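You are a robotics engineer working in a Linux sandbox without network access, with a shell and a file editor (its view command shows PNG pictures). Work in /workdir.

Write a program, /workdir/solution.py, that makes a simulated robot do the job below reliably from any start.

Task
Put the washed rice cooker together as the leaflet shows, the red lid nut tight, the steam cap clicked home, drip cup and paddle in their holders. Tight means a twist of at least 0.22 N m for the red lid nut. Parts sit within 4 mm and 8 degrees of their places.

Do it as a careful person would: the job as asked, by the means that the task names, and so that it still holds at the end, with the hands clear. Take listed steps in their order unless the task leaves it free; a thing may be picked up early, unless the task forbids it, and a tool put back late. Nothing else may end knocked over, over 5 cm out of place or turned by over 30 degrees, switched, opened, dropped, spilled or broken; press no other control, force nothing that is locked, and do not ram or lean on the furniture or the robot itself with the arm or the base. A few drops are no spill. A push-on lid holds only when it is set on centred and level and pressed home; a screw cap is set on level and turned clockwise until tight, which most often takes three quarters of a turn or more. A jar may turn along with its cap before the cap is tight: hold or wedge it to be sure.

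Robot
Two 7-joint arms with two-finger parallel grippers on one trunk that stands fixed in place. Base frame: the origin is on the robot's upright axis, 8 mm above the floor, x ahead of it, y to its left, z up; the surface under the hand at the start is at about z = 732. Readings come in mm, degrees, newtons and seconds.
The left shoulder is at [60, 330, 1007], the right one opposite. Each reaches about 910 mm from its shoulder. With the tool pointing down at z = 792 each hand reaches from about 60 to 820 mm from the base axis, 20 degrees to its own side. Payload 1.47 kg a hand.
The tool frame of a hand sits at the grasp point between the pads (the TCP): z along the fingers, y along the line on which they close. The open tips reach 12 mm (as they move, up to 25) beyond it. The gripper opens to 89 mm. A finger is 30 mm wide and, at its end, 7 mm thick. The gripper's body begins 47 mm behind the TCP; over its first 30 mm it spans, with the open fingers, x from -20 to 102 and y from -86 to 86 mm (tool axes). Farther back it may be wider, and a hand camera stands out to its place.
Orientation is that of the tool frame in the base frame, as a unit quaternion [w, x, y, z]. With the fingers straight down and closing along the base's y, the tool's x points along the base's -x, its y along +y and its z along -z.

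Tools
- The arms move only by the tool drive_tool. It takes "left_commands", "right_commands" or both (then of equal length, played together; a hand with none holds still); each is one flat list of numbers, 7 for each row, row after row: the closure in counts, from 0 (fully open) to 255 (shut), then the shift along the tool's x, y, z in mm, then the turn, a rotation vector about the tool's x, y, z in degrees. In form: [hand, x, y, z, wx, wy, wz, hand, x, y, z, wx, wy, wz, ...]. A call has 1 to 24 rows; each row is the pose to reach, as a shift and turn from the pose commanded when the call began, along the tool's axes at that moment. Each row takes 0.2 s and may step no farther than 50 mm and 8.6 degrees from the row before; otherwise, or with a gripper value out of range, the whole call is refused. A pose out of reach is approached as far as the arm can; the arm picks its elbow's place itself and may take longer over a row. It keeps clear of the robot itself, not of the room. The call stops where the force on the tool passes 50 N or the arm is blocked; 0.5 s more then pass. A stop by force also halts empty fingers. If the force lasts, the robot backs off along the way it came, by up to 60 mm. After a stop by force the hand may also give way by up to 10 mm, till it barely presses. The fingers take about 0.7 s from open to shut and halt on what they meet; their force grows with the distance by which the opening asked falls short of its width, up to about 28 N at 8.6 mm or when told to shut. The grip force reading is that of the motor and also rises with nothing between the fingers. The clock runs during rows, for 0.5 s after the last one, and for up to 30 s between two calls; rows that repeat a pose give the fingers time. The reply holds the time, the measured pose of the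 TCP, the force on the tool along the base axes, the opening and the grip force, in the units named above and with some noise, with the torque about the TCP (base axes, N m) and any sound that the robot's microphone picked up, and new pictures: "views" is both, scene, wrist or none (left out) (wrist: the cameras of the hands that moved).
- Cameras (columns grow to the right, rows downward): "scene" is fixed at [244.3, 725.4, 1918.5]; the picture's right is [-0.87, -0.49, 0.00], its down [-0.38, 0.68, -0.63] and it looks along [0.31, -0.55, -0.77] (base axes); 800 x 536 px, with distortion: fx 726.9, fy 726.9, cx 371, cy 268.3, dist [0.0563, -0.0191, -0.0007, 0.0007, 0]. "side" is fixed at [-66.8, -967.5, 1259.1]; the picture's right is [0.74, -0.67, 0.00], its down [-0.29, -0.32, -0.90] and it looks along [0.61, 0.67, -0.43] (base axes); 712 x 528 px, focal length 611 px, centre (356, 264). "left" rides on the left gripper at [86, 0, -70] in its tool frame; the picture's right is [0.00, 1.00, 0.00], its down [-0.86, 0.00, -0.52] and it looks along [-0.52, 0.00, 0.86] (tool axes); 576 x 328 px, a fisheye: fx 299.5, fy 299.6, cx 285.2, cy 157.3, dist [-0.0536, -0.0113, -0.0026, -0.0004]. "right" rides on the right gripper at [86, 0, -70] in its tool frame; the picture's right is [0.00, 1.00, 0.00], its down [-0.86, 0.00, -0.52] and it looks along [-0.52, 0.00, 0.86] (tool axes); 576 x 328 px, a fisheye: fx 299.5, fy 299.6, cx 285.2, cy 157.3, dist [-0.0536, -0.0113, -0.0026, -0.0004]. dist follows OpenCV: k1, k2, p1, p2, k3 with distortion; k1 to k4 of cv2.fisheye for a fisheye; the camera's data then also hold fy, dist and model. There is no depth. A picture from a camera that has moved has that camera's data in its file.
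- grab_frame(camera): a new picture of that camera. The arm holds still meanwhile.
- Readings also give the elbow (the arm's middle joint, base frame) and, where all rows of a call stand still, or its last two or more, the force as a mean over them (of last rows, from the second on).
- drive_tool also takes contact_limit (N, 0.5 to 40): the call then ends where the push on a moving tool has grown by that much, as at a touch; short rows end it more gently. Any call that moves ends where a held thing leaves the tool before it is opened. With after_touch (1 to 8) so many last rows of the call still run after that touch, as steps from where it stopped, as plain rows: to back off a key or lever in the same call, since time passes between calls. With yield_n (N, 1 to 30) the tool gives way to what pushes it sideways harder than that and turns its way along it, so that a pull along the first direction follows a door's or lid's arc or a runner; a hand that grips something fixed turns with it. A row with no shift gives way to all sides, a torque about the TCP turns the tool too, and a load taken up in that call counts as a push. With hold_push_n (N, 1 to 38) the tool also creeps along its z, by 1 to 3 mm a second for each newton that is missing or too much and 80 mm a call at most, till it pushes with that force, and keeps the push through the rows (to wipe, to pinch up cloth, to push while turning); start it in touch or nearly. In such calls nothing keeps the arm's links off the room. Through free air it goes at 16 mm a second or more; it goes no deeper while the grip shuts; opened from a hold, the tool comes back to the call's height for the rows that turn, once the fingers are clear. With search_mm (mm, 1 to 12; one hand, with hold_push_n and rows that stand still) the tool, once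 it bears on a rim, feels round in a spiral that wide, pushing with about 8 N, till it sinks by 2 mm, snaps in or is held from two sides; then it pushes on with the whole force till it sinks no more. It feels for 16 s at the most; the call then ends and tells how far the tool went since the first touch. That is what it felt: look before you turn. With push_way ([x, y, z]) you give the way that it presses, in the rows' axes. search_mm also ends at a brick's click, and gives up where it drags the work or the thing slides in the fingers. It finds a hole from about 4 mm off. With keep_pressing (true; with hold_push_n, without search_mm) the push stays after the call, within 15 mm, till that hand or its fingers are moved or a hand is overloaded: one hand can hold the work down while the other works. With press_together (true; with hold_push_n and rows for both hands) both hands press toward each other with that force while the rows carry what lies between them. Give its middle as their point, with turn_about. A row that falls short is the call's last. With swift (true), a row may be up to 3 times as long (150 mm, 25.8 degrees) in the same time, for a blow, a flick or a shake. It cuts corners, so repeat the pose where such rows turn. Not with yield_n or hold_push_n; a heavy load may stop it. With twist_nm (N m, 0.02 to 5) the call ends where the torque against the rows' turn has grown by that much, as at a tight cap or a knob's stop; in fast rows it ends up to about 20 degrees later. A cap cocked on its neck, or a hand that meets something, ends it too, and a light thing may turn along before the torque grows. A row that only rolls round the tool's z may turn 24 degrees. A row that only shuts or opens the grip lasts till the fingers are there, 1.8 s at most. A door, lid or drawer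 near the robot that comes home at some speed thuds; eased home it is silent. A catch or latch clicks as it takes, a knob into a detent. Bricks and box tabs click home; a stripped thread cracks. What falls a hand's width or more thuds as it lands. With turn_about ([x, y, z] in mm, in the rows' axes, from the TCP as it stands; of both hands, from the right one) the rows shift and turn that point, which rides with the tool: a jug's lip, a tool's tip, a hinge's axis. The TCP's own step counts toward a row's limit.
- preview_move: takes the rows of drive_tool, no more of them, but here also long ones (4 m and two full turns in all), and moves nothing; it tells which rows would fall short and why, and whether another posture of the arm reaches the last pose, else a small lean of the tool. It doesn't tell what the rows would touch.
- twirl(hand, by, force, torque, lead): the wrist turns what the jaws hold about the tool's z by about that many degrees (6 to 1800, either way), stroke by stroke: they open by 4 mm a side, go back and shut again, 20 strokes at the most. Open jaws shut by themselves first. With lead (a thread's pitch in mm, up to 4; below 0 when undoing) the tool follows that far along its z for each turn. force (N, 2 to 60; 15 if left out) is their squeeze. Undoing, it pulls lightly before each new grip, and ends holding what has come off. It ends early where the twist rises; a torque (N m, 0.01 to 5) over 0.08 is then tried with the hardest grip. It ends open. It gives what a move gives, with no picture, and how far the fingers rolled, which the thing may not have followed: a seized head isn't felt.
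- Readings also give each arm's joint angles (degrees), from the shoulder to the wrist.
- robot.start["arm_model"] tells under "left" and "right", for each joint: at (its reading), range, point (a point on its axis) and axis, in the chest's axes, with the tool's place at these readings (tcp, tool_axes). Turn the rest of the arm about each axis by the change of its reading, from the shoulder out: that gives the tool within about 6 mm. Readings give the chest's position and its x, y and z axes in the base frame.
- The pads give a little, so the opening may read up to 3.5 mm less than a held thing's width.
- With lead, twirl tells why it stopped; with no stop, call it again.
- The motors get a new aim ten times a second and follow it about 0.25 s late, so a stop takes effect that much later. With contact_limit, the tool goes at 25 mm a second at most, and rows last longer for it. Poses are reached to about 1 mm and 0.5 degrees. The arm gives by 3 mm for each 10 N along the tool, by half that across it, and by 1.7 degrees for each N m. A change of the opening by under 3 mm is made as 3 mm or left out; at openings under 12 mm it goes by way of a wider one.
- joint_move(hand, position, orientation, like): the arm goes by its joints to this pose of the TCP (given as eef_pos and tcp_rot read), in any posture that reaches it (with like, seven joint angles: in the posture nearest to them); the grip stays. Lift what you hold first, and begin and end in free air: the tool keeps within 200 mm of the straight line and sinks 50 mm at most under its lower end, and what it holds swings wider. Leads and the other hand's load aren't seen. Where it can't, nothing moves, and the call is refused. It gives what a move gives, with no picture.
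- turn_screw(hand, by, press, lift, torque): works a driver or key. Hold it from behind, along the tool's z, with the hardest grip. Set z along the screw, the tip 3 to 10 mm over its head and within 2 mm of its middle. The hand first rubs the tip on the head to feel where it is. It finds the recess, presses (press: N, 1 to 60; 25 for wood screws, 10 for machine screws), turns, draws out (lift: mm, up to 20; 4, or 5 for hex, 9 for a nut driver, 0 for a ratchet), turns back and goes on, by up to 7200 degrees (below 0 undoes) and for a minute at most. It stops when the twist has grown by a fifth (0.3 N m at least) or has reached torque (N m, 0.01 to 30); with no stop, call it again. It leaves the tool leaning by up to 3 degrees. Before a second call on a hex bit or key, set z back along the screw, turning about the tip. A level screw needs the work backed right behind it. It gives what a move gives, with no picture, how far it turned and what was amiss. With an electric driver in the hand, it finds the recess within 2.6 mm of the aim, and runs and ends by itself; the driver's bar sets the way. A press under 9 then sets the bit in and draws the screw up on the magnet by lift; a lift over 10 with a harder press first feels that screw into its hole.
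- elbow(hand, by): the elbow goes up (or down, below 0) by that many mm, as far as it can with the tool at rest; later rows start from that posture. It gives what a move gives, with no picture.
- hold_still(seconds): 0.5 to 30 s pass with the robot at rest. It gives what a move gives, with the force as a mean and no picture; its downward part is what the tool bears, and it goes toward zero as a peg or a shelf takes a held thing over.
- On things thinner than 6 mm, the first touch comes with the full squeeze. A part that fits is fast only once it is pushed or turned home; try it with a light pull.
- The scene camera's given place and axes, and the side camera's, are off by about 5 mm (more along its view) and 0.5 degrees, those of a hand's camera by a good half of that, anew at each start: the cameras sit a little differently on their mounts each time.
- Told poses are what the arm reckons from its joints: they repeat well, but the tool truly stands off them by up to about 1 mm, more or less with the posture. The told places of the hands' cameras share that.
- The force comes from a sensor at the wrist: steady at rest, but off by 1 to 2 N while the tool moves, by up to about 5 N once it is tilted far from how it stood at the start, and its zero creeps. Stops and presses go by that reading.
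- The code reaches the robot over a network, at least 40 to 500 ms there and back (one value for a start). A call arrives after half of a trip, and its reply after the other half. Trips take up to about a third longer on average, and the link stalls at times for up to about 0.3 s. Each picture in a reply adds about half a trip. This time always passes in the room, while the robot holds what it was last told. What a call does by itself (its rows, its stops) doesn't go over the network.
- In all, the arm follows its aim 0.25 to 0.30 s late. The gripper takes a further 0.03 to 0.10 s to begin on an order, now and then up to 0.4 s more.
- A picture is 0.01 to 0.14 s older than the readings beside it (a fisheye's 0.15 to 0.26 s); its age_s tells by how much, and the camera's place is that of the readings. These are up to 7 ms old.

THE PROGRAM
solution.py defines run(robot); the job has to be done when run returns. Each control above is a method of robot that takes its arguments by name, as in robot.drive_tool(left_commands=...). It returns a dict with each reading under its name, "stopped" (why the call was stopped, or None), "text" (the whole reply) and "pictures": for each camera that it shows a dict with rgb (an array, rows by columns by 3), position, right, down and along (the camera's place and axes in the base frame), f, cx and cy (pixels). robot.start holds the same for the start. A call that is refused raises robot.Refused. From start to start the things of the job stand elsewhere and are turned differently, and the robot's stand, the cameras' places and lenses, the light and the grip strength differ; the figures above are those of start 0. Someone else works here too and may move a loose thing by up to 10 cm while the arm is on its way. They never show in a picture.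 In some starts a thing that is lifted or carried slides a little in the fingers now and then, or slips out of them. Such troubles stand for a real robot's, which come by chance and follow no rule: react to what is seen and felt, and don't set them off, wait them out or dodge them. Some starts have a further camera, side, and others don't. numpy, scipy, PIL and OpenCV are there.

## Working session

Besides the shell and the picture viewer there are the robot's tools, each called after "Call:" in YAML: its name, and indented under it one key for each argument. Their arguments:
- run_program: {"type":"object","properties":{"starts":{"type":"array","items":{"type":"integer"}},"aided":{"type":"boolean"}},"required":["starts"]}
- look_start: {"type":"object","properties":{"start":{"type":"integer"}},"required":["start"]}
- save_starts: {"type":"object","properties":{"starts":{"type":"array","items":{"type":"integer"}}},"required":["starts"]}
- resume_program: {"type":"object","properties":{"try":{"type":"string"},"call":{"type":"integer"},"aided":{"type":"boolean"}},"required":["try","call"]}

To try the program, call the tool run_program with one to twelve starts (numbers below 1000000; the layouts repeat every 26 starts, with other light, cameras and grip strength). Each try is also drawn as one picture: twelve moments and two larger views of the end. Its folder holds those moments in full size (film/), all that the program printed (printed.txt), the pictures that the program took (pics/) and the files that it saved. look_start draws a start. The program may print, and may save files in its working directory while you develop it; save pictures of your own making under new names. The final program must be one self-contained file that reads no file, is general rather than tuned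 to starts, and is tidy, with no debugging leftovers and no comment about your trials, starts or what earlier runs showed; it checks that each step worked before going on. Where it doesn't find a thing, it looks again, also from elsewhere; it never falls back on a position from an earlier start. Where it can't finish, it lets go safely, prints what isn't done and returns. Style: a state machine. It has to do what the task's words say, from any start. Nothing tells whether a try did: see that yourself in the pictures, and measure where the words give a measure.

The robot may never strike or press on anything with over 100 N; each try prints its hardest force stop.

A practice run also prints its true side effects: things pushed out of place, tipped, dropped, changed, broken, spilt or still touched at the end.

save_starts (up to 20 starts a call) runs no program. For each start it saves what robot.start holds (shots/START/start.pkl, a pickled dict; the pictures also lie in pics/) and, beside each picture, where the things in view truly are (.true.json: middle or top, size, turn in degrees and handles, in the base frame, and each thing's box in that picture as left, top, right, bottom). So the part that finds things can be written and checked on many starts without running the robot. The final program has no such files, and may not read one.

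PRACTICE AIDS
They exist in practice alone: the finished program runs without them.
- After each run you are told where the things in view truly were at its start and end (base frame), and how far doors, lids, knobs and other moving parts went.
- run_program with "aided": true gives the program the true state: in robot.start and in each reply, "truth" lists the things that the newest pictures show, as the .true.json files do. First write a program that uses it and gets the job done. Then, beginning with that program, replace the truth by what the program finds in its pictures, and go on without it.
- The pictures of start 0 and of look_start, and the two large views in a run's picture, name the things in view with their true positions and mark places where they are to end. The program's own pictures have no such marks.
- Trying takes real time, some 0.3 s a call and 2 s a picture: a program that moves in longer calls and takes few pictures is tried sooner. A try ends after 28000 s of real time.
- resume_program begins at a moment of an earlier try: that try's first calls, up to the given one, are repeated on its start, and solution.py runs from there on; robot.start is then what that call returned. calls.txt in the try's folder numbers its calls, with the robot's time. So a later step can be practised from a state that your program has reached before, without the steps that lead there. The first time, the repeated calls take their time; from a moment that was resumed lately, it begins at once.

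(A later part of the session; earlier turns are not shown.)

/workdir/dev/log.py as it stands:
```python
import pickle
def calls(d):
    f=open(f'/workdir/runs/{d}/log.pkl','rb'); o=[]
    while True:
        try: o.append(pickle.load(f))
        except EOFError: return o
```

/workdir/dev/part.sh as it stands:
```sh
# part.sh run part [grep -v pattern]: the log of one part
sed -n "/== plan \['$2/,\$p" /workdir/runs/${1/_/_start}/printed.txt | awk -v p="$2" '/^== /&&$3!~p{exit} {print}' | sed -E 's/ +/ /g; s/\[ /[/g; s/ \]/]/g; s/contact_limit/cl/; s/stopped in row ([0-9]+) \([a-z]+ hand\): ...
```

```bash
cd /workdir; bash dev/part.sh 039_66 pot '^      \.' 190 | grep -v '^ \.[0-9]* . \[255. -\?0' | head -90
```

```text
== plan ['pot'] call 24 t 33
 .25 r J [-20 -39 0 139 0 60 -1] [399.8 -459.8 1079.6] F [0.4 0 0.] T0.00 w 88.8 
 move left seat w 12 lean 50 cost 9.3 [12. 52. -3. 70. -63. 33. 90.] [31. 22. -2. 111. -83. 27. 109.]
== approach ['pot'] call 25 t 51
 .26 l J [14 44 -4 76 -58 35 85] [829.8 252.7 927.8] F [0.2 -0.9 -1.2] T0.11 w 88.8 
 track approach pot 0.96 d [-0.3 0.8 1.5] [0 0 -0.4] err [0.6 1.6 0.9] yaw -0.4 tilt 0.0/0 | prior err [0.9 0.8 -0.6] yaw -0.1 tilt 0.0/0
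== grasp ['pot'] call 28 t 55
 .29 l [180. 0 0 0 0 0. -0.] [830.1 253. 927.6] F [-0.4 -0.9 -1.4] T0.08 w 25.9 
 .30 l [180. -8.3 -0.9 33. -0.3 0 0.2] [846.3 264.7 900.6] F [-0.4 -1. -1.5] T0.07 w 25.9 
 .31 l [180. -22.4 0 18.8 0 0. 0.] {'cl': 4} [847. 264.4 871.1] F [-0.2 -1.1 -1.2] T0.10 w 25.9 
 .32 l [180. -5.9 0 5. 0 0 0.] {'cl': 3} [846.9 264.1 868.1] F [-0.2 -1. -0.4] T0.10 w 25.9 TOUCH8
 .33 l [180. -3.6 0 3. 0 0 0.] {'cl': 3} [846.8 264. 868.1] F [-0.3 -1. -0.3] T0.10 w 25.5 TOUCH4
 .34 l [180. 0 0 0 0 0 0.] [846.8 264. 868.2] F [-0.3 -1. -0.6] T0.10 w 25.5 
 .36 l [255. 28. 26.3 -23.5 7.7 0 9.2] [860.2 242.3 904.1] F [-0.6 -0.8 -5.9] T0.02 w 13.3 
 .37 l [255. 37.4 -10.4 -31.5 0 0 0.] [859.9 241.5 954.7] F [-0.5 -1. -5.9] T0.05 w 13.3 
== carry ['pot'] call 37 t 73
 .38 l [255. 67.3 -18.8 -56.7 0.2 -0.2 -0.2] [859.3 241.5 1045.1] F [-0.5 -1.2 -5.7] T0.04 w 13.3 
 .39 l [255. -132.8 52.4 -266.8 -17.5 5. 14.8] [649. 33. 1102.9] F [0.3 -1.2 -6.3] T0.15 w 13.3 
 .40 l [255. -29.9 8.4 25.2 0 0 -0.] {'cl': 8} [649.2 32.7 1062.8] F [0.3 -1.1 -6.] T0.13 w 13.3 
== align ['pot'] call 40 t 82
 track see_held pot 0.93 d [-0.9 0.3 -0.5] [0.5 0.7 0.4] err [0.6 1. 1.1] yaw -0.4 tilt 12.9/13 | prior err [0.7 0.3 2.6] yaw -0.4 tilt 12.2/13
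 track sight body 0.52 d [-2.3 -3.3 -0.3] [0 0 0.1] err [-2.6 -4.1 -0.4] yaw -0.6 tilt 0.0/0 | prior err [-0.8 -0.6 -0.1] yaw -0.7 tilt 0.0/0
 .43 l [255. -3.8 3.9 1.6 -0.5 -0.7 -0.4] [647.6 29.7 1058.3] F [0 -1.6 -6.4] T0.16 w 13.3 
 track see_held pot 0.95 d [0.5 -0.3 0.2] [0 0 -0.] err [0.9 1. 1.2] yaw -0.3 tilt 12.2/12 | prior err [0.4 0.7 0.9] yaw -0.4 tilt 12.2/12
 track sight body 0.48 d [-0.2 0.4 0.] [0 0 0.4] err [-2.9 -3.8 -0.4] yaw -0.2 tilt 0.0/0 | prior err [-2.6 -4.1 -0.4] yaw -0.6 tilt 0.0/0
== lower ['pot'] call 45 t 86
 .46 l [255. -19.8 5.4 16.5 0 0 0.] [648.2 29.5 1032.1] F [0.1 -1. -6.] T0.10 w 13.3 
 .47 l [255. -5.9 1.6 5.1 0 0. -0.] {'cl': 3} [647.5 29.7 1024.1] F [0.4 -1.1 -6.2] T0.14 w 13.3 
 .48 l [255. -56.3 -11.7 48.4 -7.8 0.1 -9.1] {'cl': 6} [646.3 42.6 998.9] F [1.1 1.6 -4.4] T0.23 w 13.3 TOUCH8
 .49 l [255. 33.6 7.9 -29.1 2.8 -0.3 3.9] [647.5 27.3 1041.3] F [0.4 -1.2 -6.1] T0.15 w 13.3 
== align ['pot'] call 49 t 95
 track see_held pot 0.95 d [-0.7 0.1 0.1] [0.8 0.3 0.6] err [0.5 0.3 1.1] yaw 0.3 tilt 12.3/13 | prior err [0.5 -1.1 3.2] yaw 0.2 tilt 11.3/13
 track sight body 0.85 d [-1.8 -0.6 -0.] [0 0 0.4] err [-4.3 -5. -0.5] yaw -0.2 tilt 0.0/0 | prior err [-2.6 -4.1 -0.4] yaw -0.6 tilt 0.0/0
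 .52 l [255. 9.9 -2.5 -11.1 -0.5 -0.3 -0.9] [644.9 27.1 1056.6] F [0.4 -1.1 -6.4] T0.14 w 13.3 
 track see_held pot 0.98 d [0.1 0.1 -0.1] [0.1 0 -0.1] err [0.6 1. 1.2] yaw -0.3 tilt 11.6/12 | prior err [0.4 1. 1.1] yaw -0.4 tilt 11.6/12
 track sight body 0.61 d [0 0.8 -0.1] [0 0 0.2] err [-4.5 -4.3 -0.5] yaw 0.1 tilt 0.0/0 | prior err [-4.3 -5. -0.5] yaw -0.2 tilt 0.0/0
== lower ['pot'] call 54 t 99
 .55 l [255. -18.4 3.5 15.8 0 0 -0.1] [644.7 27.4 1032.1] F [0.4 -1.2 -6.] T0.15 w 13.3 
 .61 l [255. -5.9 1.5 5.1 0 0. 0.] {'cl': 3} [646.1 30.2 1024.2] F [0.2 -1.1 -5.9] T0.14 w 13.3 
 .62 l [255. -56.8 -10.1 48. -8.3 0 -9.1] {'cl': 6} [644.9 43.2 1001.5] F [0.8 -0.5 -5.7] T0.16 w 13.3 TOUCH8
 .63 l [255. 22.6 10.3 -23.2 2.9 0.1 3.9] [643.8 29.5 1032.1] F [0.5 -1. -6.3] T0.13 w 13.3 
 .66 l [255. -5.7 1.4 5. 0 0 -0.] {'cl': 3} [644.8 30.1 1025.5] F [0 -1.2 -5.8] T0.13 w 13.3 
 .67 l [255. -56.4 -12.6 48.5 -8. 0.3 -9.1] {'cl': 6} [644.3 40.3 1004.9] F [0.4 1. -3.7] T0.16 w 13.3 TOUCH7
 .68 l [255. 21.6 8.9 -19.1 2.7 -0.1 3.3] [645.8 26.9 1031.7] F [0.1 -1.1 -6.1] T0.12 w 13.3 
 .71 l [255. -5.5 1.4 4.7 0 0 -0.] {'cl': 3} [645.6 28. 1024.5] F [0.4 -1.2 -5.9] T0.15 w 13.3 
 .72 l [255. -57.2 -11.1 48.6 -8.4 -0.1 -9.3] {'cl': 6} [644.8 39.4 1005.4] F [0.4 -0.1 -4.6] T0.14 w 13.3 TOUCH7
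 .73 l [255. 20.6 5.5 -18.8 3.1 0.2 3.4] [645.4 30.5 1032.3] F [0.2 -1.2 -6.2] T0.14 w 13.3 
 .74 l [255. -5.7 1.4 5. 0 0 0.] {'cl': 3} [645.5 30.3 1024.7] F [0.3 -1.2 -6.1] T0.14 w 13.3 
 .75 l [255. -56.2 -13.1 48.8 -7.9 0.1 -9.1] {'cl': 6} [644.2 44.6 999.] F [1.5 0.5 -4.8] T0.34 w 13.3 TOUCH9
 .76 l [255. 26.7 11.9 -22.2 3.1 -0.6 4.6] [647.5 28.1 1032.3] F [0.4 -1.2 -6.] T0.15 w 13.3 
 .82 l [255. -5.6 1.4 4.8 0 0 0.] {'cl': 3} [647.5 30.5 1025.] F [0.4 -1.2 -6.] T0.15 w 13.3 
 .83 l [255. -57. -9.7 48. -8.6 -0.2 -8.8] {'cl': 6} [646.6 42. 1002.2] F [0.7 -0.7 -5.] T0.18 w 13.3 TOUCH8
 .84 l [255. 21. 10.3 -23.8 3.1 0.2 3.8] [644. 28. 1031.7] F [0 -1.4 -6.4] T0.16 w 13.3 
 .85 l [255. 1.1 0 -0.1 0 0 0.] [644.3 28.3 1033.2] F [0.3 -1.1 -6.] T0.14 w 13.3 
 .89 l [255. -6. 1.5 5.2 0 0 -0.] {'cl': 3} [644.8 28.6 1024.3] F [0.1 -1.2 -6.] T0.14 w 13.3 
 .90 l [255. -56.6 -13.4 48.6 -7.9 0.1 -9.1] {'cl': 6} [644.4 40.9 1004.] F [0.2 -0.3 -5.1] T0.13 w 13.3 TOUCH8
 .91 l [255. 21.2 7. -20.6 2.8 -0.2 3.7] [643.6 30.9 1032.5] F [0.5 -1. -6.1] T0.13 w 13.3 
 .94 l [255. -6.1 1.5 5.3 0 0 -0.] {'cl': 3} [645.5 31.2 1023.8] F [0.3 -1.2 -6.1] T0.14 w 13.3 
 .95 l [255. -56.6 -13. 47.6 -7.9 0.1 -9.1] {'cl': 6} [643.4 45.7 999.3] F [0.4 -0.5 -5.3] T0.13 w 13.3 TOUCH9
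 .96 l [255. 27. 14.6 -21.8 3.7 -0.2 4.4] [647.1 28.5 1031.8] F [0.1 -1.1 -6.] T0.12 w 13.3 
 .102 l [255. -5.7 1.4 5. 0 0 0.] {'cl': 3} [647.3 29.1 1024.5] F [0.1 -1.2 -6.1] T0.15 w 13.3 
 .103 l [255. -55.7 -12.6 49.2 -7.9 0.1 -9.] {'cl': 6} [646.4 41.4 1003.3] F [0.3 -0.7 -5.] T0.14 w 13.3 TOUCH8
 .104 l [255. 21.9 7.2 -20.8 3. 0.3 3.8] [646.9 30.3 1031.9] F [0.2 -1.3 -6.2] T0.14 w 13.3 
 .107 l [255. -6.1 1.5 5.4 0 0 0.] {'cl': 3} [646.7 32.1 1024.3] F [0.1 -1.2 -6.] T0.14 w 13.3 
 .108 l [255. -55.5 -12.4 48.3 -7.8 0.3 -9.] {'cl': 6} [646. 45.7 996.5] F [1.2 -0.4 -6.] T0.23 w 13.3 TOUCH8
 .109 l [255. 35. 10. -31.9 2.9 -0.5 4.1] [647.2 31.3 1044.1] F [0.2 -1.4 -6.1] T0.16 w 13.3 
== align ['pot'] call 109 t 176
 track see_held pot 0.91 d [0.1 0 0.1] [-0.4 -1.5 -0.3] err [1.3 0.6 1.] yaw 0.5 tilt 11.2/11 | prior err [2.7 1.5 0.1] yaw 0.3 tilt 11.6/11
 track sight body 0.63 d [-0.3 0.3 -0.] [0 0 0.7] err [-4.9 -4.1 -0.5] yaw 0.8 tilt 0.0/0 | prior err [-4.5 -4.3 -0.5] yaw 0.1 tilt 0.0/0
 .112 l [255. 9.8 -1.7 -12.5 1. 1.3 -0.1] [644.6 29.5 1059.7] F [0.2 -1.2 -6.3] T0.14 w 13.3 
 track see_held pot 0.95 d [0 0.2 -0.] [0.1 -0.2 -0.1] err [0.7 0.1 1.3] yaw 0.6 tilt 11.9/12 | prior err [0.7 0.3 1.2] yaw 0.4 tilt 11.9/12
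 track sight body 0.53 d [-0.2 0 0.] [0 0 0.7] err [-5. -4.3 -0.5] yaw 1.5 tilt 0.0/0 | prior err [-4.9 -4.1 -0.5] yaw 0.8 tilt 0.0/0
== lower ['pot'] call 114 t 180
 .115 l [255. -20.3 4.9 15.5 0.5 0 -0.4] [643.5 29.5 1032.8] F [0.1 -1.3 -6.2] T0.15 w 13.3 
 .120 l [255. -6. 1.6 4.9 0 0 0.] {'cl': 3} [643.3 29.3 1023.6] F [-0.2 -1.1 -5.9] T0.13 w 13.3 
 .121 l [255. -56.8 -12.1 46.4 -7.9 -0.1 -9.4] {'cl': 6} [642.1 45.3 995.7] F [0.8 0.2 -5.2] T0.21 w 13.3 TOUCH9
 .122 l [255. 26.4 12.4 -27.5 3.5 -0.2 4.8] [640.1 29. 1031.7] F [0.2 -1.4 -6.2] T0.17 w 13.3 
 .124 l [255. -6.6 1.7 5.5 0 0. 0.] {'cl': 3} [640.8 29.1 1023.9] F [0 -1.3 -5.7] T0.15 w 13.3 
 .125 l [255. -57.5 -12. 46.7 -7.9 0.1 -9.5] {'cl': 6} [639.9 40.8 1003.5] F [0.5 -0.2 -4.9] T0.16 w 13.3 TOUCH8
 .126 l [255. 24. 11.1 -18.4 2.8 -0.1 4.] [643.1 26.4 1031.8] F [0.2 -1.3 -6.1] T0.17 w 13.3 
 .132 l [255. -6. 1.5 5. 0 0 0.] {'cl': 3} [644.1 26.8 1024.4] F [0.2 -1.2 -5.9] T0.15 w 13.3 
 .133 l [255. -58.2 -13.1 46.6 -7.4 0 -9.2] {'cl': 6} [643.1 39.6 1003.6] F [0.3 -0.3 -5.2] T0.14 w 13.3 TOUCH7
 .134 l [255. 21.6 4. -20. 2.5 -0.5 3.8] [642. 31.7 1033.] F [0.1 -0.9 -6.1] T0.13 w 13.3 
 .140 l [255. -6. 1.5 5. 0 0 -0.] {'cl': 3} [642.8 32.8 1024.] F [-0.1 -1.2 -5.6] T0.14 w 13.3 
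 .141 l [255. -57.4 -11.6 46.4 -7.7 0.2 -9.3] {'cl': 6} [641.6 46.5 996.1] F [0.7 -0.6 -4.9] T0.22 w 13.3 TOUCH9
 .142 l [255. 29.7 13.5 -23.1 3.3 -0.2 4.5] [645.4 29.5 1032.4] F [0.4 -1.1 -6.2] T0.15 w 13.3 
 .146 l [255. -6.3 1.6 5.2 0 0 -0.] {'cl': 3} [644.7 29.9 1023.2] F [0.1 -1.2 -5.9] T0.13 w 13.3 
 .147 l [255. -56.8 -12.3 46.5 -7.6 0.1 -9.3] {'cl': 6} [644.1 46. 994.3] F [0.4 0.2 -4.2] T0.18 w 13.3 TOUCH9
 .148 l [255. 26.4 13.9 -30. 3.4 -0.5 4.9] [641.2 27.6 1031.8] F [0.2 -0.7 -6.1] T0.12 w 13.3 
 .151 l [255. -6.2 1.5 5.1 0 0 0.] {'cl': 3} [639.8 27.8 1024.2] F [0.3 -1.2 -5.7] T0.17 w 13.3 
```

```bash
cd /workdir; bash dev/part.sh 039_69 pot '^      \.' 190 | grep -v '^ \.[0-9]* . \[255. -\?0' | sed -n '14,60p'; cat src/c_vision.py
```

```text
 .35 l [180. 0.3 -0.3 0 0. 0 -0.] [870.2 303.8 892.1] F [0.8 -1.1 0.3] T0.11 w 26.0 
 .36 l [180. -22. 0 18.4 0 0 0.] {'cl': 4} [870.3 303.4 863.8] F [0.8 -0.8 0.6] T0.09 w 26.0 
 .37 l [180. -6.4 0 5.4 0 0 -0.] {'cl': 3} [870.3 303.1 860.] F [0.8 -0.7 1.2] T0.09 w 26.0 TOUCH9
 .38 l [180. -3.5 0 3. 0 0 -0.] {'cl': 3} [870.3 302.9 860.] F [0.8 -0.5 1.5] T0.08 w 26.0 TOUCH5
 .39 l [180. 0 0 0 0 0 -0.] [870.3 302.9 860.] F [0.7 -0.6 1.3] T0.10 w 26.0 
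 .41 l [255. 27.9 26.5 -23.5 7.6 -0.1 9.1] [881.7 280. 895.7] F [0.8 -1. -4.3] T0.09 w 13.2 
 .42 l [255. 37.4 -10.4 -31.5 0 0 -0.] [881.6 279.7 946.1] F [1. -0.9 -4.4] T0.11 w 13.2 
== carry ['pot'] call 42 t 72
 .43 l [255. 67.4 -18.5 -56.7 0.2 0.1 -0.1] [881.5 279.3 1036.1] F [0.7 -0.8 -4.2] T0.07 w 13.2 
 .44 l [255. -145.8 93.7 -300.1 -19. 5.1 15.8] [642.5 35.9 1096.1] F [0.6 -1.2 -4.] T0.11 w 13.2 
 .45 l [255. -29.9 8.2 25.2 0 0 0.] {'cl': 8} [642.6 36.7 1055.2] F [0.4 -1.1 -4.1] T0.10 w 13.2 
== align ['pot'] call 45 t 82
 track see_held pot 0.95 d [-0.7 -0.1 -0.6] [0.4 0.7 0.5] err [-0.2 0.6 0.7] yaw -0.1 tilt 13.0/13 | prior err [0.1 -0.4 1.8] yaw 0.1 tilt 12.3/13
 track sight body 0.12 d [-0.5 -0.1 -0.] [0 0 0.5] err [-0.4 -0.4 0.2] yaw 0.2 tilt 0.0/0 | prior err [0.2 -0.2 0.2] yaw -0.3 tilt 0.0/0
Trouble: the cooker body is not where it should be
== recover ['pot'] call 47 t 83
== put_aside ['pot'] call 47 t 83
 .48 l [255. 7.5 -2.1 -6.3 0 0 0.] [642.2 36.6 1065.2] F [0.4 -1.3 -4.2] T0.10 w 13.2 
== carry ['pot'] call 48 t 86
Trouble: a pose is out of the left arm's reach
== recover ['pot'] call 48 t 86
== put_aside ['pot'] call 48 t 86
== set_down ['pot'] call 48 t 86
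 .49 l [255. -70.2 19.3 59.1 0 0 0.] {'cl': 3} [642.2 38. 973.] F [-0.2 0.2 -3.9] T0.11 w 13.2 TOUCH24
 .50 l [255. -53.7 15.6 45.3 0 0 0.] {'cl': 3} [642.2 37.7 973.5] F [-0.2 0.8 -3.8] T0.11 w 13.2 TOUCH2
 .51 l [255. -28.8 -19.1 24.7 -7.8 0 -9.1] {'cl': 5} [642.5 62.4 940.1] F [0.3 -1.5 -4.1] T0.13 w 13.2 
 .52 l [180. 0 0 0 0 0 -0.] [641.6 63. 939.3] F [0.3 -1.2 0.6] T0.11 w 25.6 
 .53 l [180. 36.6 -0.3 -31. 0 0 -0.] [641.5 63.1 987.8] F [0.4 -1.4 0.4] T0.13 w 26.0 
== search ['pot'] call 53 t 100
 .54 l J [25 3 6 97 -38 41 52] [641.3 64.9 1189.1] F [0.4 -1.1 0.5] T0.09 w 25.6 
 .55 l J [-21 -39 -1 139 0 60 -2] [399.8 460.1 1079.8] F [0.1 -0.4 0.2] T0.01 w 25.6 
 .56 r J [45 3 8 107 -61 64 98] [525.1 9.2 1098.8] F [-0.1 0.2 0.9] T0.00 w 88.8 
 .57 r J [51 12 0 117 -71 54 116] [525. 8.6 958.8] F [0 0.5 1.1] T-0.05 w 88.8 
 .60 r J [28 -8 -2 151 -1 -18 0] [531.9 -97.1 998.9] F [-0.1 0.4 1.] T-0.05 w 88.8 
 .61 r J [28 -1 -2 152 -1 -26 0] [532.2 -97. 958.2] F [-0.1 0.1 0.7] T-0.01 w 88.8 
 .64 r J [27 13 -1 162 0 -63 0] [490.7 -117.2 922.2] F [0.3 0 1.] T0.02 w 88.8 
 track follow body 0.57 d [-0.9 0 -0.7] [0 0 0.] err [-0.7 -0.2 -0.5] yaw -0.3 tilt 0.0/0 | prior err [0.2 -0.2 0.2] yaw -0.3 tilt 0.0/0
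 track sight pot 0.87 d [-2.1 -1.4 -0.6] [0 0 0.5] err [-0.3 0.1 0.1] yaw 0.2 tilt 0.0/0 | prior err [1.7 1.6 0.7] yaw -0.3 tilt 0.0/0
== advance ['pot'] call 66 t 118
The inner pot is in place.
# ---------------------------------------------------------------- seeing

TABLE_ABOUT = 732
SURE = .52
FLAT_TOPS = ('block', 'lid')
ON_TABLE = (3, 3, .7, 0, 0, 3)
IN_PLACE = (1.5, 1.5, .7, 0, 0, 1)
IN_HAND = (2, .5, 2, 1.5, 3, 1.5)
LEANING = (1.5, 1.5, .7, 0, 3, 1)
SLID = (3, .5, 4, 3, 3, 1.5)
SEARCHED = (9, 9, 1, 0, 0, 9)
PROPPED = (9, 9, 12, 9, 9, 9)


class View:
    """A picture from a hand's fisheye camera, with maps of its edges and colours."""

    def __init__(self, picture, hand, opening, mount):
        told = frame(picture['position'], turn_of(np.transpose([picture[k] for k in ('right', 'down', 'along')])))
        self.pose, self.hand = told @ mount, hand
        self.focal, self.centre = vec(picture['f'], picture['fy']), vec(picture['cx'], picture['cy'])
        self.bend = np.r_[picture['dist'][::-1], 1]
        rgb = picture['rgb'].astype(np.float32)
        self.light = cv2.GaussianBlur((rgb / 255) ** 2.2, (0, 0), .6)
        self.log = np.log(cv2.GaussianBlur(rgb, (0, 0), .9) + 12)
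        gx, gy = (cv2.Sobel(self.log, cv2.CV_32F, *way, scale=1 / 8) for way in ((1, 0), (0, 1)))
        xx, yy, xy = (gx * gx).mean(2), (gy * gy).mean(2), (gx * gy).mean(2)
        self.grain = cv2.GaussianBlur(np.dstack([xx - yy, 2 * xy]) / (xx + yy + .035 ** 2)[..., None], (0, 0), .8)
        rows, columns = np.indices(rgb.shape[:2])
        self.clear = (np.hypot(columns - self.centre[0], rows - self.centre[1]) < .98 * self.focal[0]).astype(np.uint8)
        self.clear[:3] = self.clear[-14:] = self.clear[:, :3] = self.clear[:, -3:] = 0
        for box in finger_boxes(opening) if opening is not None else ():
            self.blot(self.clear, apply(hand, box.outline()))
        warmth = cv2.blur(self.log @ WARMER, (5, 5))
        self.bare = np.clip(1.9 - warmth + np.percentile(warmth[self.clear > 0], 25), .25, 1)

    def project(self, points):
        local = (points - self.pose[:3, 3]) @ self.pose[:3, :3]
        r = np.hypot(local[..., 0], local[..., 1]) + 1e-9
        angle = np.minimum(np.arctan2(r, local[..., 2]), 1.35)
        return local[..., :2] * (angle * np.polyval(self.bend, angle ** 2) / r)[..., None] * self.focal + self.centre

    def blot(self, mask, points, value=0):
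        cv2.fillConvexPoly(mask, cv2.convexHull(self.project(points).round().astype(np.int32)), value)

    def overlooks(self, places, steepness=.68):
        """Whether the camera looks down on each place steeply enough."""
        return unit(self.pose[:3, 3] - places)[..., 2] > steepness

    def faces(self, place):
        return unit(place - self.pose[:3, 3]) @ self.pose[:3, 2] > .35

    def shows(self, place):
        return self.overlooks(place, .45) and self.lookup(self.clear, self.project(place))

    def lookup(self, image, pixels):
        index = np.clip(pixels + .5, 0, vec(*image.shape[1::-1]) - 1).astype(np.int32)
        return image[index[..., 1], index[..., 0]]

    def trace(self, poses, edges):
        """Pixels and normals in the picture of edges placed at each of the poses."""
        turn = poses[:, :3, :3].transpose(0, 2, 1)
        points = edges[:, :3] @ turn + poses[:, None, :3, 3]
        pixels = self.project(points)
        return pixels, unit(self.project(points + .2 * edges[:, 3:] @ turn) - pixels)[..., ::-1] * (-1, 1)

    def snap(self, pixels, normals, reach):
        """How far along each normal the nearest strong edge lies; nan where there is none."""
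        steps = np.arange(-reach - 1, reach + 1.1, .5)
        line = pixels[:, None] + normals[:, None] * steps[:, None]
        along = normals[:, None, ::-1] * (-1, 1)
        profile = sum(cv2.remap(self.light, (line + k * along).astype(np.float32), None, cv2.INTER_CUBIC)
                      for k in (-1.2, 0, 1.2)).clip(0) / 3
        slope = norm(profile[:, 2:] - profile[:, :-2])
        shade = np.log(profile ** (1 / 2.2) + .08)
        contrast = norm(shade[:, 4:] - shade[:, :-4])
        before, here, after = slope[:, :-2], slope[:, 1:-1], slope[:, 2:]
        free = self.lookup(self.clear, line) > 0
        peak = (here >= before) & (here > after) & (contrast > .07) & free[:, 4:] & free[:, :-4]
        merit = peak * np.sqrt(contrast) * np.exp(-.8 * (steps[2:-2] / reach) ** 2)
        offset = steps[2:-2] + .25 * (before - after) / np.minimum(before - 2 * here + after, -1e-9)
        best = np.arange(len(pixels)), merit.argmax(1)
        return np.where(peak[best], offset[best], np.nan)


class Patch:
    """A view's pixels round a centre, and how far each of them has the colours of a part."""

    def __init__(self, view, part, centre):
        width = 2 * part.radius + 26
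        size = int(min(width / .7, 220))
        self.view, self.part = view, part
        self.zoom = size * norm(centre - view.pose[:3, 3]) / (view.focal[0] * width)
        self.offset = size / 2 - self.zoom * view.project(centre)
        mask, log = (cv2.warpAffine(image, np.c_[self.zoom * np.eye(2), self.offset], (size, size))
                     for image in (view.clear, view.log))
        self.mask = mask > 0
        self.ends = np.cumsum([len(solid.outline()) for solid in part.solids])[:-1]
        self.colours = []
        for blob in part.blobs if self.mask.any() else ():
            values = log[self.mask] @ blob.colour
            ground, peak = np.percentile(values, (35, 96))
            self.colours.append(np.clip((values - ground) / max(peak - ground, 1.1) * 4 - 1.8, 0, 1))

    def overlap(self, pose):
        """How many pixels lie both in the part's silhouette and its colours, and how many in either or are hidden."""
        corners = self.view.project(apply(pose, self.part.hull)) * self.zoom + self.offset
        outlines = [cv2.convexHull(points) for points in np.split(corners.round().astype(np.int32), self.ends)]
        counts = np.zeros(2)
        for blob, colour in zip(self.part.blobs, self.colours):
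            shape = np.zeros(self.mask.shape, np.uint8)
            for outline in outlines[blob.first:]:
                cv2.fillConvexPoly(shape, outline, 1)
            seen = shape[self.mask]
            counts += colour @ seen * vec(1, -1) + (0, colour.sum() + .6 * seen.sum() + .4 * shape.sum())
        return counts


def resemblance(patches, pose):
    both, either = sum(patch.overlap(pose) for patch in patches)
    return both / (either + 1)


def climb(patches, pose, steps):
    """Shifts and turns a part by the steps (6 sizes, base axes) for as long as its silhouettes fit better."""
    best, steps = resemblance(patches, pose), np.diag(steps)[np.flatnonzero(steps)]
    for _ in range(6):
        before = best
        for step in np.r_[steps, -steps]:
            trial = varied(pose, [step], patches[0].part.level(pose))[0]
            pose, best = best_fit([(pose, best), (trial, resemblance(patches, trial))])
        if best == before:
            break
    return pose, best


def agreement(views, edges, poses):
    """For each pose, how well the edges (one array for each view) lie on edges of the pictures."""
    total, seen = np.zeros(len(poses)), np.zeros(len(poses))
    for view, lines in zip(views, edges):
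        pixels, normals = view.trace(poses, lines)
        grain, clear = view.lookup(view.grain, pixels), view.lookup(view.clear, pixels)
        x, y = normals[..., 0], normals[..., 1]
        total += (clear * (grain[..., 0] * (x * x - y * y) + grain[..., 1] * 2 * x * y)).sum(1)
        seen += clear.sum(1)
    return total / np.maximum(seen, .6 * max(map(len, edges)) + 1)


def varied(pose, changes, pivot=frame()):
    """The pose shifted and turned by each row (x, y, z, turn about x, y, z) of changes, in its frame pivot."""
    changes = np.array(changes, float)
    steps = np.tile(np.eye(4), (len(changes), 1, 1))
    steps[:, :3, :3], steps[:, :3, 3] = rotation(changes[:, 3:]), changes[:, :3]
    return pose @ pivot @ steps @ inv(pivot)


def grid(*spans):
    """All combinations of values; each span is (limit, step), or 0 for a value that stays 0."""
    return list(itertools.product(*(np.arange(-span[0], span[0] + 1e-6, span[1]) if span else [0] for span in spans)))


def sweep(views, edges, pose, changes, pivot=frame()):
    poses = varied(pose, changes, pivot)
    scores = [agreement(views, edges, some) for some in np.array_split(poses, 1 + len(poses) // 2000)]
    return poses[np.concatenate(scores).argmax()]


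def fit(views, edges, guess, spread, prior=None, pivot=frame(), reaches=(4, 3, 2, 2)):
    """Refines a pose on the pictures' edges, with spread (6 sigmas) round prior. Gives it and its share of hits."""
    pose, prior = guess, guess if prior is None else prior
    stiffness = 1 / np.square(np.maximum(spread, 1e-3))
    for reach in reaches:
        probes = varied(pose, np.r_[np.zeros((1, 6)), .01 * np.eye(6)], pivot)
        slopes, offsets = [], []
        for view, lines in zip(views, edges):
            pixels, normals = view.trace(probes, lines)
            clear = view.lookup(view.clear, pixels[0]) > 0
            if clear.any():
                slopes.append(((pixels[1:] - pixels[0]) * normals[0]).sum(2).T[clear] / .01)
                offsets.append(view.snap(pixels[0, clear], normals[0, clear], reach))
        if not offsets:
            return guess, 0
        slopes, offsets = np.vstack(slopes), np.nan_to_num(np.concatenate(offsets), nan=1e3)
        away, step = inv(prior @ pivot) @ pose @ pivot, np.zeros(6)
        for scale in np.geomspace(reach, reach / 2.2, 6):
            weights = 1 / (1 + ((offsets - slopes @ step) / scale) ** 2) ** 2
            step = np.linalg.solve(slopes.T @ (slopes * weights[:, None]) + np.diag(stiffness),
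                                   slopes.T @ (weights * offsets) - stiffness * np.r_[away[:3, 3], turn_of(away)])
        pose = varied(pose, [step], pivot)[0]
    return pose, (abs(offsets - slopes @ step) < 1).sum() / max(len(offsets), .35 * max(map(len, edges)), 10)


def best_fit(fits):
    return max(fits, key=lambda found: found[1])


def camera_mount(pictures):
    """How the camera really sits against its told place, from (picture, hand pose) pairs with open fingers."""
    views = [View(picture, hand, None, frame()) for picture, hand in pictures]
    for view in views:
        view.pose = inv(view.hand) @ view.pose
    edges = [np.vstack([line.edges() for line in OPEN_FINGERS])] * len(views)
    guesses = varied(frame(), grid((9, .75), (9, .75), (6, 2), 0, 0, 0))
    seen, share = best_fit(fit(views, edges, guess, (5, 5, 5, .3, .3, .3), frame(), frame(CAMERA_AT))
                           for guess in guesses[np.argsort(-agreement(views, edges, guesses))[:4]])
    return inv(views[0].pose) @ inv(seen) @ views[0].pose, share


class World:
    """Where the table and the things are believed to be."""

    def __init__(self):
        self.table = TABLE_ABOUT
        self.poses = {}

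    def gap(self, points, skip=(), extra=None):
        """Distance of each point from the nearest thing."""
        gap = np.full(points.shape[:-1], 150.0)
        for name, pose in {**self.poses, **(extra or {})}.items():
            near = norm(points - pose[:3, 3]) < 260
            if name not in skip and near.any():
                local = apply(inv(pose), points[near])
                gap[near] = np.min([gap[near]] + [solid.distance(local) for solid in KIT[name].solids], 0)
        return gap

    def edges(self, name, pose, views):
        """For each view, those of the thing's marks that nothing hides."""
        return [self.visible(name, pose, view.pose[:3, 3]) for view in views]

    def visible(self, name, pose, eye):
        marks = [*KIT[name].marks, *KIT[name].underside * (tilt_of(pose) > 30)]
        lines = np.vstack([mark.edges(apply(inv(pose), eye)) for mark in marks])
        return lines[self.in_sight(apply(pose, lines[:, :3]), eye, extra={name: pose})]

    def in_sight(self, points, eye, skip=(), extra=None):
        rays = points[..., None, :] + unit(eye - points)[..., None, :] * np.linspace(2.5, 5, 50).cumsum()[:, None]
        return self.gap(rays, skip, extra).min(-1) > -.3

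    def track(self, name, views, prior, spread, pivot=frame()):
        """Fits a thing that is expected near prior; a fit farther off wins only where it is clearly better."""
        edges = self.edges(name, prior, views)
        near, share = fit(views, edges, prior, spread, prior, pivot)
        loosest = np.argsort(spread[:3])[1:]
        guess = sweep(views, edges, prior, grid(*(i in loosest and (3 * spread[i], .7) for i in range(6))), pivot)
        far, better = fit(views, self.edges(name, guess, views), guess, spread, prior, pivot)
        return (far, better) if better > share + .08 else (near, share)

    def hunt(self, name, views, guesses, spread, pivot, reach):
        """The best fit of a thing that may be up to reach pixels off any of the guesses."""
        reaches = np.geomspace(reach, 2, 5).round()
        rough = [(*fit(views, self.edges(name, guess, views), guess, spread, guess, pivot, reaches), guess)
                 for guess in guesses]
        return best_fit(fit(views, self.edges(name, pose, views), pose, spread, guess, pivot)
                        for pose, _, guess in sorted(rough, key=lambda found: -found[1])[:6])

    def follow(self, name, riders, views):
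        """Finds a thing in the views again if it was shoved aside, and moves its riders along with it."""
        old = self.poses[name]
        views = [view for view in views if view.shows(KIT[name].centre(old))]
        if len(views) > 1 and self.track(name, views, old, ON_TABLE)[1] < .45:
            edges = [lines[::1 + len(lines) // 50] for lines in self.edges(name, old, views[:1])]
            guess = sweep(views[:1], edges, old, grid((105, 3), (105, 3), 0, 0, 0, (44, 4)))
            pose, share = self.hunt(name, views, varied(guess, grid(0, 0, 0, 0, 0, (40, 8))), SEARCHED, frame(), 8)
            if share > .6:
                self.move([name, *riders], pose @ inv(old))

    def move(self, names, change):
        self.poses.update({name: change @ self.poses[name] for name in names})

    def let_fall(self, name):
        """Takes a lost part to be over whatever is under its last place, as high as it could stick up."""
        part, place = KIT[name], self.poses[name][:2, 3]
        for height in range(250, 0, -10):
            self.poses[name] = frame((*place, self.table + height)) @ part.attitudes()[0]
            if self.leeway(apply(self.poses[name], part.hull), name).min() < part.radius / 2:
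                break

    def places(self, around=(680, -70), reach=(350, 750), height=0):
        return vec(*around[:2], self.table + height) + grid((reach[0], 7), (reach[1], 7), 0)

    def uncovered(self, view, name, plain=(), margin=0):
        """The view without the pixels that show known things, but for this one and the flat tops of the plain ones."""
        mask, rest = np.ones_like(view.clear), copy.copy(view)
        for other in KIT:
            if other != name and other in self.poses and view.faces(self.poses[other][:3, 3]):
                for i, solid in enumerate(KIT[other].solids):
                    view.blot(mask, apply(self.poses[other], solid.outline()), int(other in plain and i < 2))
        rest.clear = view.clear * cv2.erode(mask, np.ones((2 * margin + 1,) * 2))
        return rest

    def likeness(self, name, views, centres, on_table):
        """For each centre, how well the colours round it suit the thing."""
        total, seen = np.zeros(len(centres)), np.zeros(len(centres))
        spokes, blobs = Ring(1, 0).edges()[:, :3], KIT[name].blobs
        for view in views:
            near = view.overlooks(centres, .68 if on_table else .45)
            for blob in blobs:
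                inner, outer = (view.project(centres[near, None] + r * spokes) for r in (blob.inner, blob.outer))
                clear, image = view.lookup(view.clear, inner) * view.lookup(view.clear, outer), view.log @ blob.colour
                excess = np.clip(view.lookup(image, inner) - view.lookup(image, outer), -.5 * on_table, 1)
                total[near] += (clear * excess * (view.lookup(view.bare, outer) if on_table else 1)).sum(1)
                seen[near] += clear.sum(1)
        return total / np.maximum(seen, (10 if on_table else 20) * len(blobs))

    def candidates(self, name, views, centres, on_table):
        """The few centres, clear of the other things, at which the colours suit the thing best."""
        blob = KIT[name].blobs[0]
        scores, found = self.likeness(name, views, centres, on_table), []
        ring = .8 * blob.inner * Ring(1, 0).edges()[:, :3]
        for _ in range(40):
            centre, score = centres[scores.argmax()], scores.max()
            if score < .27 or len(found) == 5:
                break
            scores[norm(centres - centre) < 25] = 0
            low = vec(*centre[:2], min(centre[2], self.table + 20)) if on_table else centre
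            if self.gap(low + ring, (name,)).min() > 0:
                found.append((centre, score))
        return found

    def find(self, name, views, places, leeway=1):
        """The pose in which the thing stands upright at one of the places, and how sure that is."""
        part, fits = KIT[name], [(None, 0)]
        middle, spread = frame(part.middle * UP), (9, 9, leeway, 0, 0, 9)
        circular = isinstance(part.marks[0], Ring)
        outline = part.marks[0].edges() if circular else World().visible(name, frame(), 1e4 * UP)
        span = (min(.6 * (part.blobs[0].outer - part.blobs[0].inner), 27.5), 2.5)
        changes = grid(span, span, leeway > 4 and (leeway, 4), 0, 0, not circular and (180, 6))
        bare = [self.uncovered(view, name) for view in views]
        for centre, score in self.candidates(name, bare, places + part.middle * UP, True):
            if math.sqrt(score) < best_fit(fits)[1]:
                break
            near = [view for view in views if view.overlooks(centre)]
            pose = sweep(near, [outline] * len(near), frame(centre) @ inv(middle), changes)
            pose, _ = fit(near, [outline] * len(near), pose, spread)
            guesses = [self.aligned(name, near, pose)] if circular else [pose, pose @ spin(90)]
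            pose, share = self.hunt(name, near, guesses, spread, middle, 4)
            fits.append((pose, share * math.sqrt(score)))
        return best_fit(fits)

    def aligned(self, name, views, pose):
        """A thing with a round outline at pose, turned about its axis so that its other marks fit as well."""
        part = KIT[name]
        if part.turns == ROUND or not isinstance(part.marks[0], Ring):
            return pose
        marks = np.vstack([mark.edges(1e4 * UP) for mark in part.marks[1:]])
        return sweep(views, [marks] * len(views), pose, grid(0, 0, 0, 0, 0, (180, 1)))

    def find_fallen(self, name, views, around, reach):
        """The pose of a part that lies near around in any way, and how sure that is."""
        part = KIT[name]
        step = 7 + part.blobs[0].inner / 20
        centres = vec(*around[:2], self.table + 108) + grid((reach, step), (reach, step), (102, step))
        centres = centres[self.leeway(centres, name) < part.radius]
        if part.rests:
            return self.find_tumbled(name, views, centres)
        fits = [self.find(name, views, self.places(around, (reach, reach)))]
        if fits[0][1] < .7:
            pose, merit = self.find_propped(name, views, centres, step)
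            fits.append((pose, merit - .1))
        return best_fit(fits)

    def leeway(self, points, name):
        """Distance of each point from the table or the nearest thing but this one."""
        return np.minimum(self.gap(points, (name,)), points[..., 2] - self.table)

    def find_tumbled(self, name, views, centres):
        """The pose of a small part near one of the centres, by its silhouettes and edges, and how sure that is."""
        part, fits = KIT[name], [(None, 0)]
        views = [self.uncovered(view, name, FLAT_TOPS, 3) for view in views]
        for centre, _ in self.candidates(name, views, centres, False):
            near = [view for view in views if view.shows(centre) and self.in_sight(centre, view.pose[:3, 3], (name,))]
            patches = [Patch(view, part, centre) for view in near]
            rough = [climb(patches, shifted(pose, centre - part.centre(pose)), (3, 3, 3, 0, 0, 0))
                     for pose in part.attitudes() * (len(near) > 1)]
            for pose, _ in sorted(rough, key=lambda found: -found[1])[:10]:
                for steps, doubt in (((1.5, 1.5, 1.5, 0, 0, 6), 0), ((1.5, 1.5, 1.5, 6, 6, 6), .07)):
                    pose, _ = climb(patches, pose, steps)
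                    edges = self.edges(name, pose, near)
                    pose, _ = fit(near, edges, pose, 2 * vec(*steps), pivot=part.level(pose), reaches=(5, 4, 3, 2, 2))
                    merit = math.sqrt(resemblance(patches, pose) * max(agreement(near, edges, pose[None])[0], 0) * 1.6)
                    hover = abs(self.leeway(apply(pose, part.hull), name).min())
                    fits.append((pose, merit - doubt - np.clip(.015 * (hover - 2), 0, .15)))
        return best_fit(fits)

    def fills(self, name, views, pose):
        """Whether a part's silhouettes at pose have its colours."""
        part = KIT[name]
        return resemblance([Patch(self.uncovered(view, name, FLAT_TOPS, 3), part, part.centre(pose))
                            for view in views], pose) > .42

    def opens_up(self, view, pose):
        """Whether the top of the cup at pose is its mouth, which has a bright rim."""
        rim = rectangle(24, 10, 47.5).edges()[:, None]
        across = rim[..., :3] + np.cross(rim[..., 3:], UP) * np.r_[-5, -4, -1.5:2:.5][:, None]
        shade = view.lookup(view.log, view.project(apply(pose, across))).mean(2)
        return np.median(shade[:, 2:].max(1) - shade[:, :2].max(1)) > .02

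    def find_propped(self, name, views, centres, step):
        """The pose of a large round part that lies tilted on or against other things, and how sure that is."""
        part, fits = KIT[name], [(None, 0)]
        middle, span = frame(part.middle * UP), (1.6 * step, .4 * step)
        attitudes = [spin(turn) @ tipped(tilt, part.middle, 0) for tilt in (-35, -10, 22) for turn in range(0, 360, 24)]
        for centre, score in self.candidates(name, views, centres, False)[:3]:
            near, guesses = [view for view in views if view.overlooks(centre, .45)], []
            edges = [part.marks[0].edges()] * len(near)
            for pose in frame(centre) @ attitudes:
                pose = sweep(near, edges, pose, grid(span, span, span, 0, 0, 0))
                guesses.append(fit(near, edges, pose, PROPPED, pivot=middle, reaches=(8, 5, 3, 2)))
            guesses.sort(key=lambda found: -found[1])
            pose, share = self.hunt(name, near, [self.aligned(name, near, pose) for pose, _ in guesses[:8]],
                                    PROPPED, middle, 4)
            fits.append((pose, share * min(1, math.sqrt(2 * score))))
        return best_fit(fits)

    def find_block(self, views):
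        """The block hardly stands out from the table, so it is found from the red pin in it."""
        home = KIT['pin'].on_block
        pin, _ = self.find('pin', views, self.places(height=home[2, 3]))
        if pin is None:
            return None, 0
        near = [view for view in views if view.overlooks(pin[:3, 3])]
        outline = [KIT['block'].marks[0].edges()] * len(near)
        pose = sweep(near, outline, pin @ inv(home), grid((2, 2), (2, 2), 0, 0, 0, (180, 2)), home)
        return fit(near, outline, pose, (9, 9, 1, 0, 0, 9))

    def set_block(self, pose, names):
        self.poses['block'] = pose
        self.poses.update({name: pose @ KIT[name].on_block for name in names})

    def take_stock(self, views):
        """Looks for the things that are not known yet; the first of them also gives the table's height."""
        for name in SEARCH_ORDER:
            if name not in self.poses:
                pose, merit = self.find_block(views) if name == 'block' else \
                    self.find(name, views, self.places(), leeway=3 if self.poses else 24)
                if merit > SURE:
                    self.poses[name] = pose
                    self.table = np.median([self.poses[known][2, 3] for known in SEARCH_ORDER if known in self.poses])
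                    if name == 'block':
                        self.set_block(pose, ON_BLOCK)
        for name in self.poses.keys() & SEARCH_ORDER:
            self.poses[name][2, 3] = self.table

    def seat_of(self, name):
        """Where the part belongs. Parts with play in their host are drawn towards the body's axis."""
        part, body = KIT[name], self.poses['body']
        seat = self.poses[part.host] @ part.seat
        if part.host in ('pot', 'gasket'):
            seat[:2, 3] = (seat[:2, 3] + body[:2, 3]) / 2
        if part.points_at:
            return frame(seat[:3, 3], (0, 0, bearing(apply(body, part.points_at) - seat[:3, 3])))
        return seat

    def nearest_seat(self, name):
        """Of the ways in which the part fits its seat, the one that takes the least turning."""
        part, pose, seat = KIT[name], self.poses[name], self.seat_of(name)
        if part.turns == ROUND:
            return frame(seat[:3, 3], (0, 0, bearing(pose[:3, 0])))
        return min((seat @ spin(turn) for turn in part.turns), key=lambda turned: norm(turn_of(inv(pose) @ turned)))

    def centred(self, name):
        """The middle of the play that a seated part has."""
        pose = self.poses[name]
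        if KIT[name].host == 'body':
            return self.nearest_seat(name)
        return shifted(pose, (self.poses['body'] - pose)[:3, 3] * (1, 1, 0))
```

```bash
cd /workdir/dev; cat pics.py; python pics.py 039_66:42 039_69:47 039_61:567 039_67:45
```

```text
"""python pics.py run:call ... : the wrist pictures at or after these calls"""
from v import *
from log import calls
tiles=[]; Cs={}
for a in sys.argv[1:]:
    d,c=a.split(':'); d=d.replace('_','_start'); C=Cs.get(d) or calls(d); Cs={d:C}
    C=[x for x in C if not isinstance(x[2],str)]
    i=next(i for i in range(int(c),len(C)) if C[i][0]=='grab_frame'); im=list(C[i][2]['pictures'].values())[0]['rgb']
    im=cv2.resize((255*(im/255.)**.8).astype(np.uint8),(576,328)); cv2.putText(im,'%s %d'%(d,i),(3,14),0,.5,(255,0,255)); tiles.append(im)
tile(tiles,min(3,len(tiles)) if len(tiles)!=4 else 2)
```

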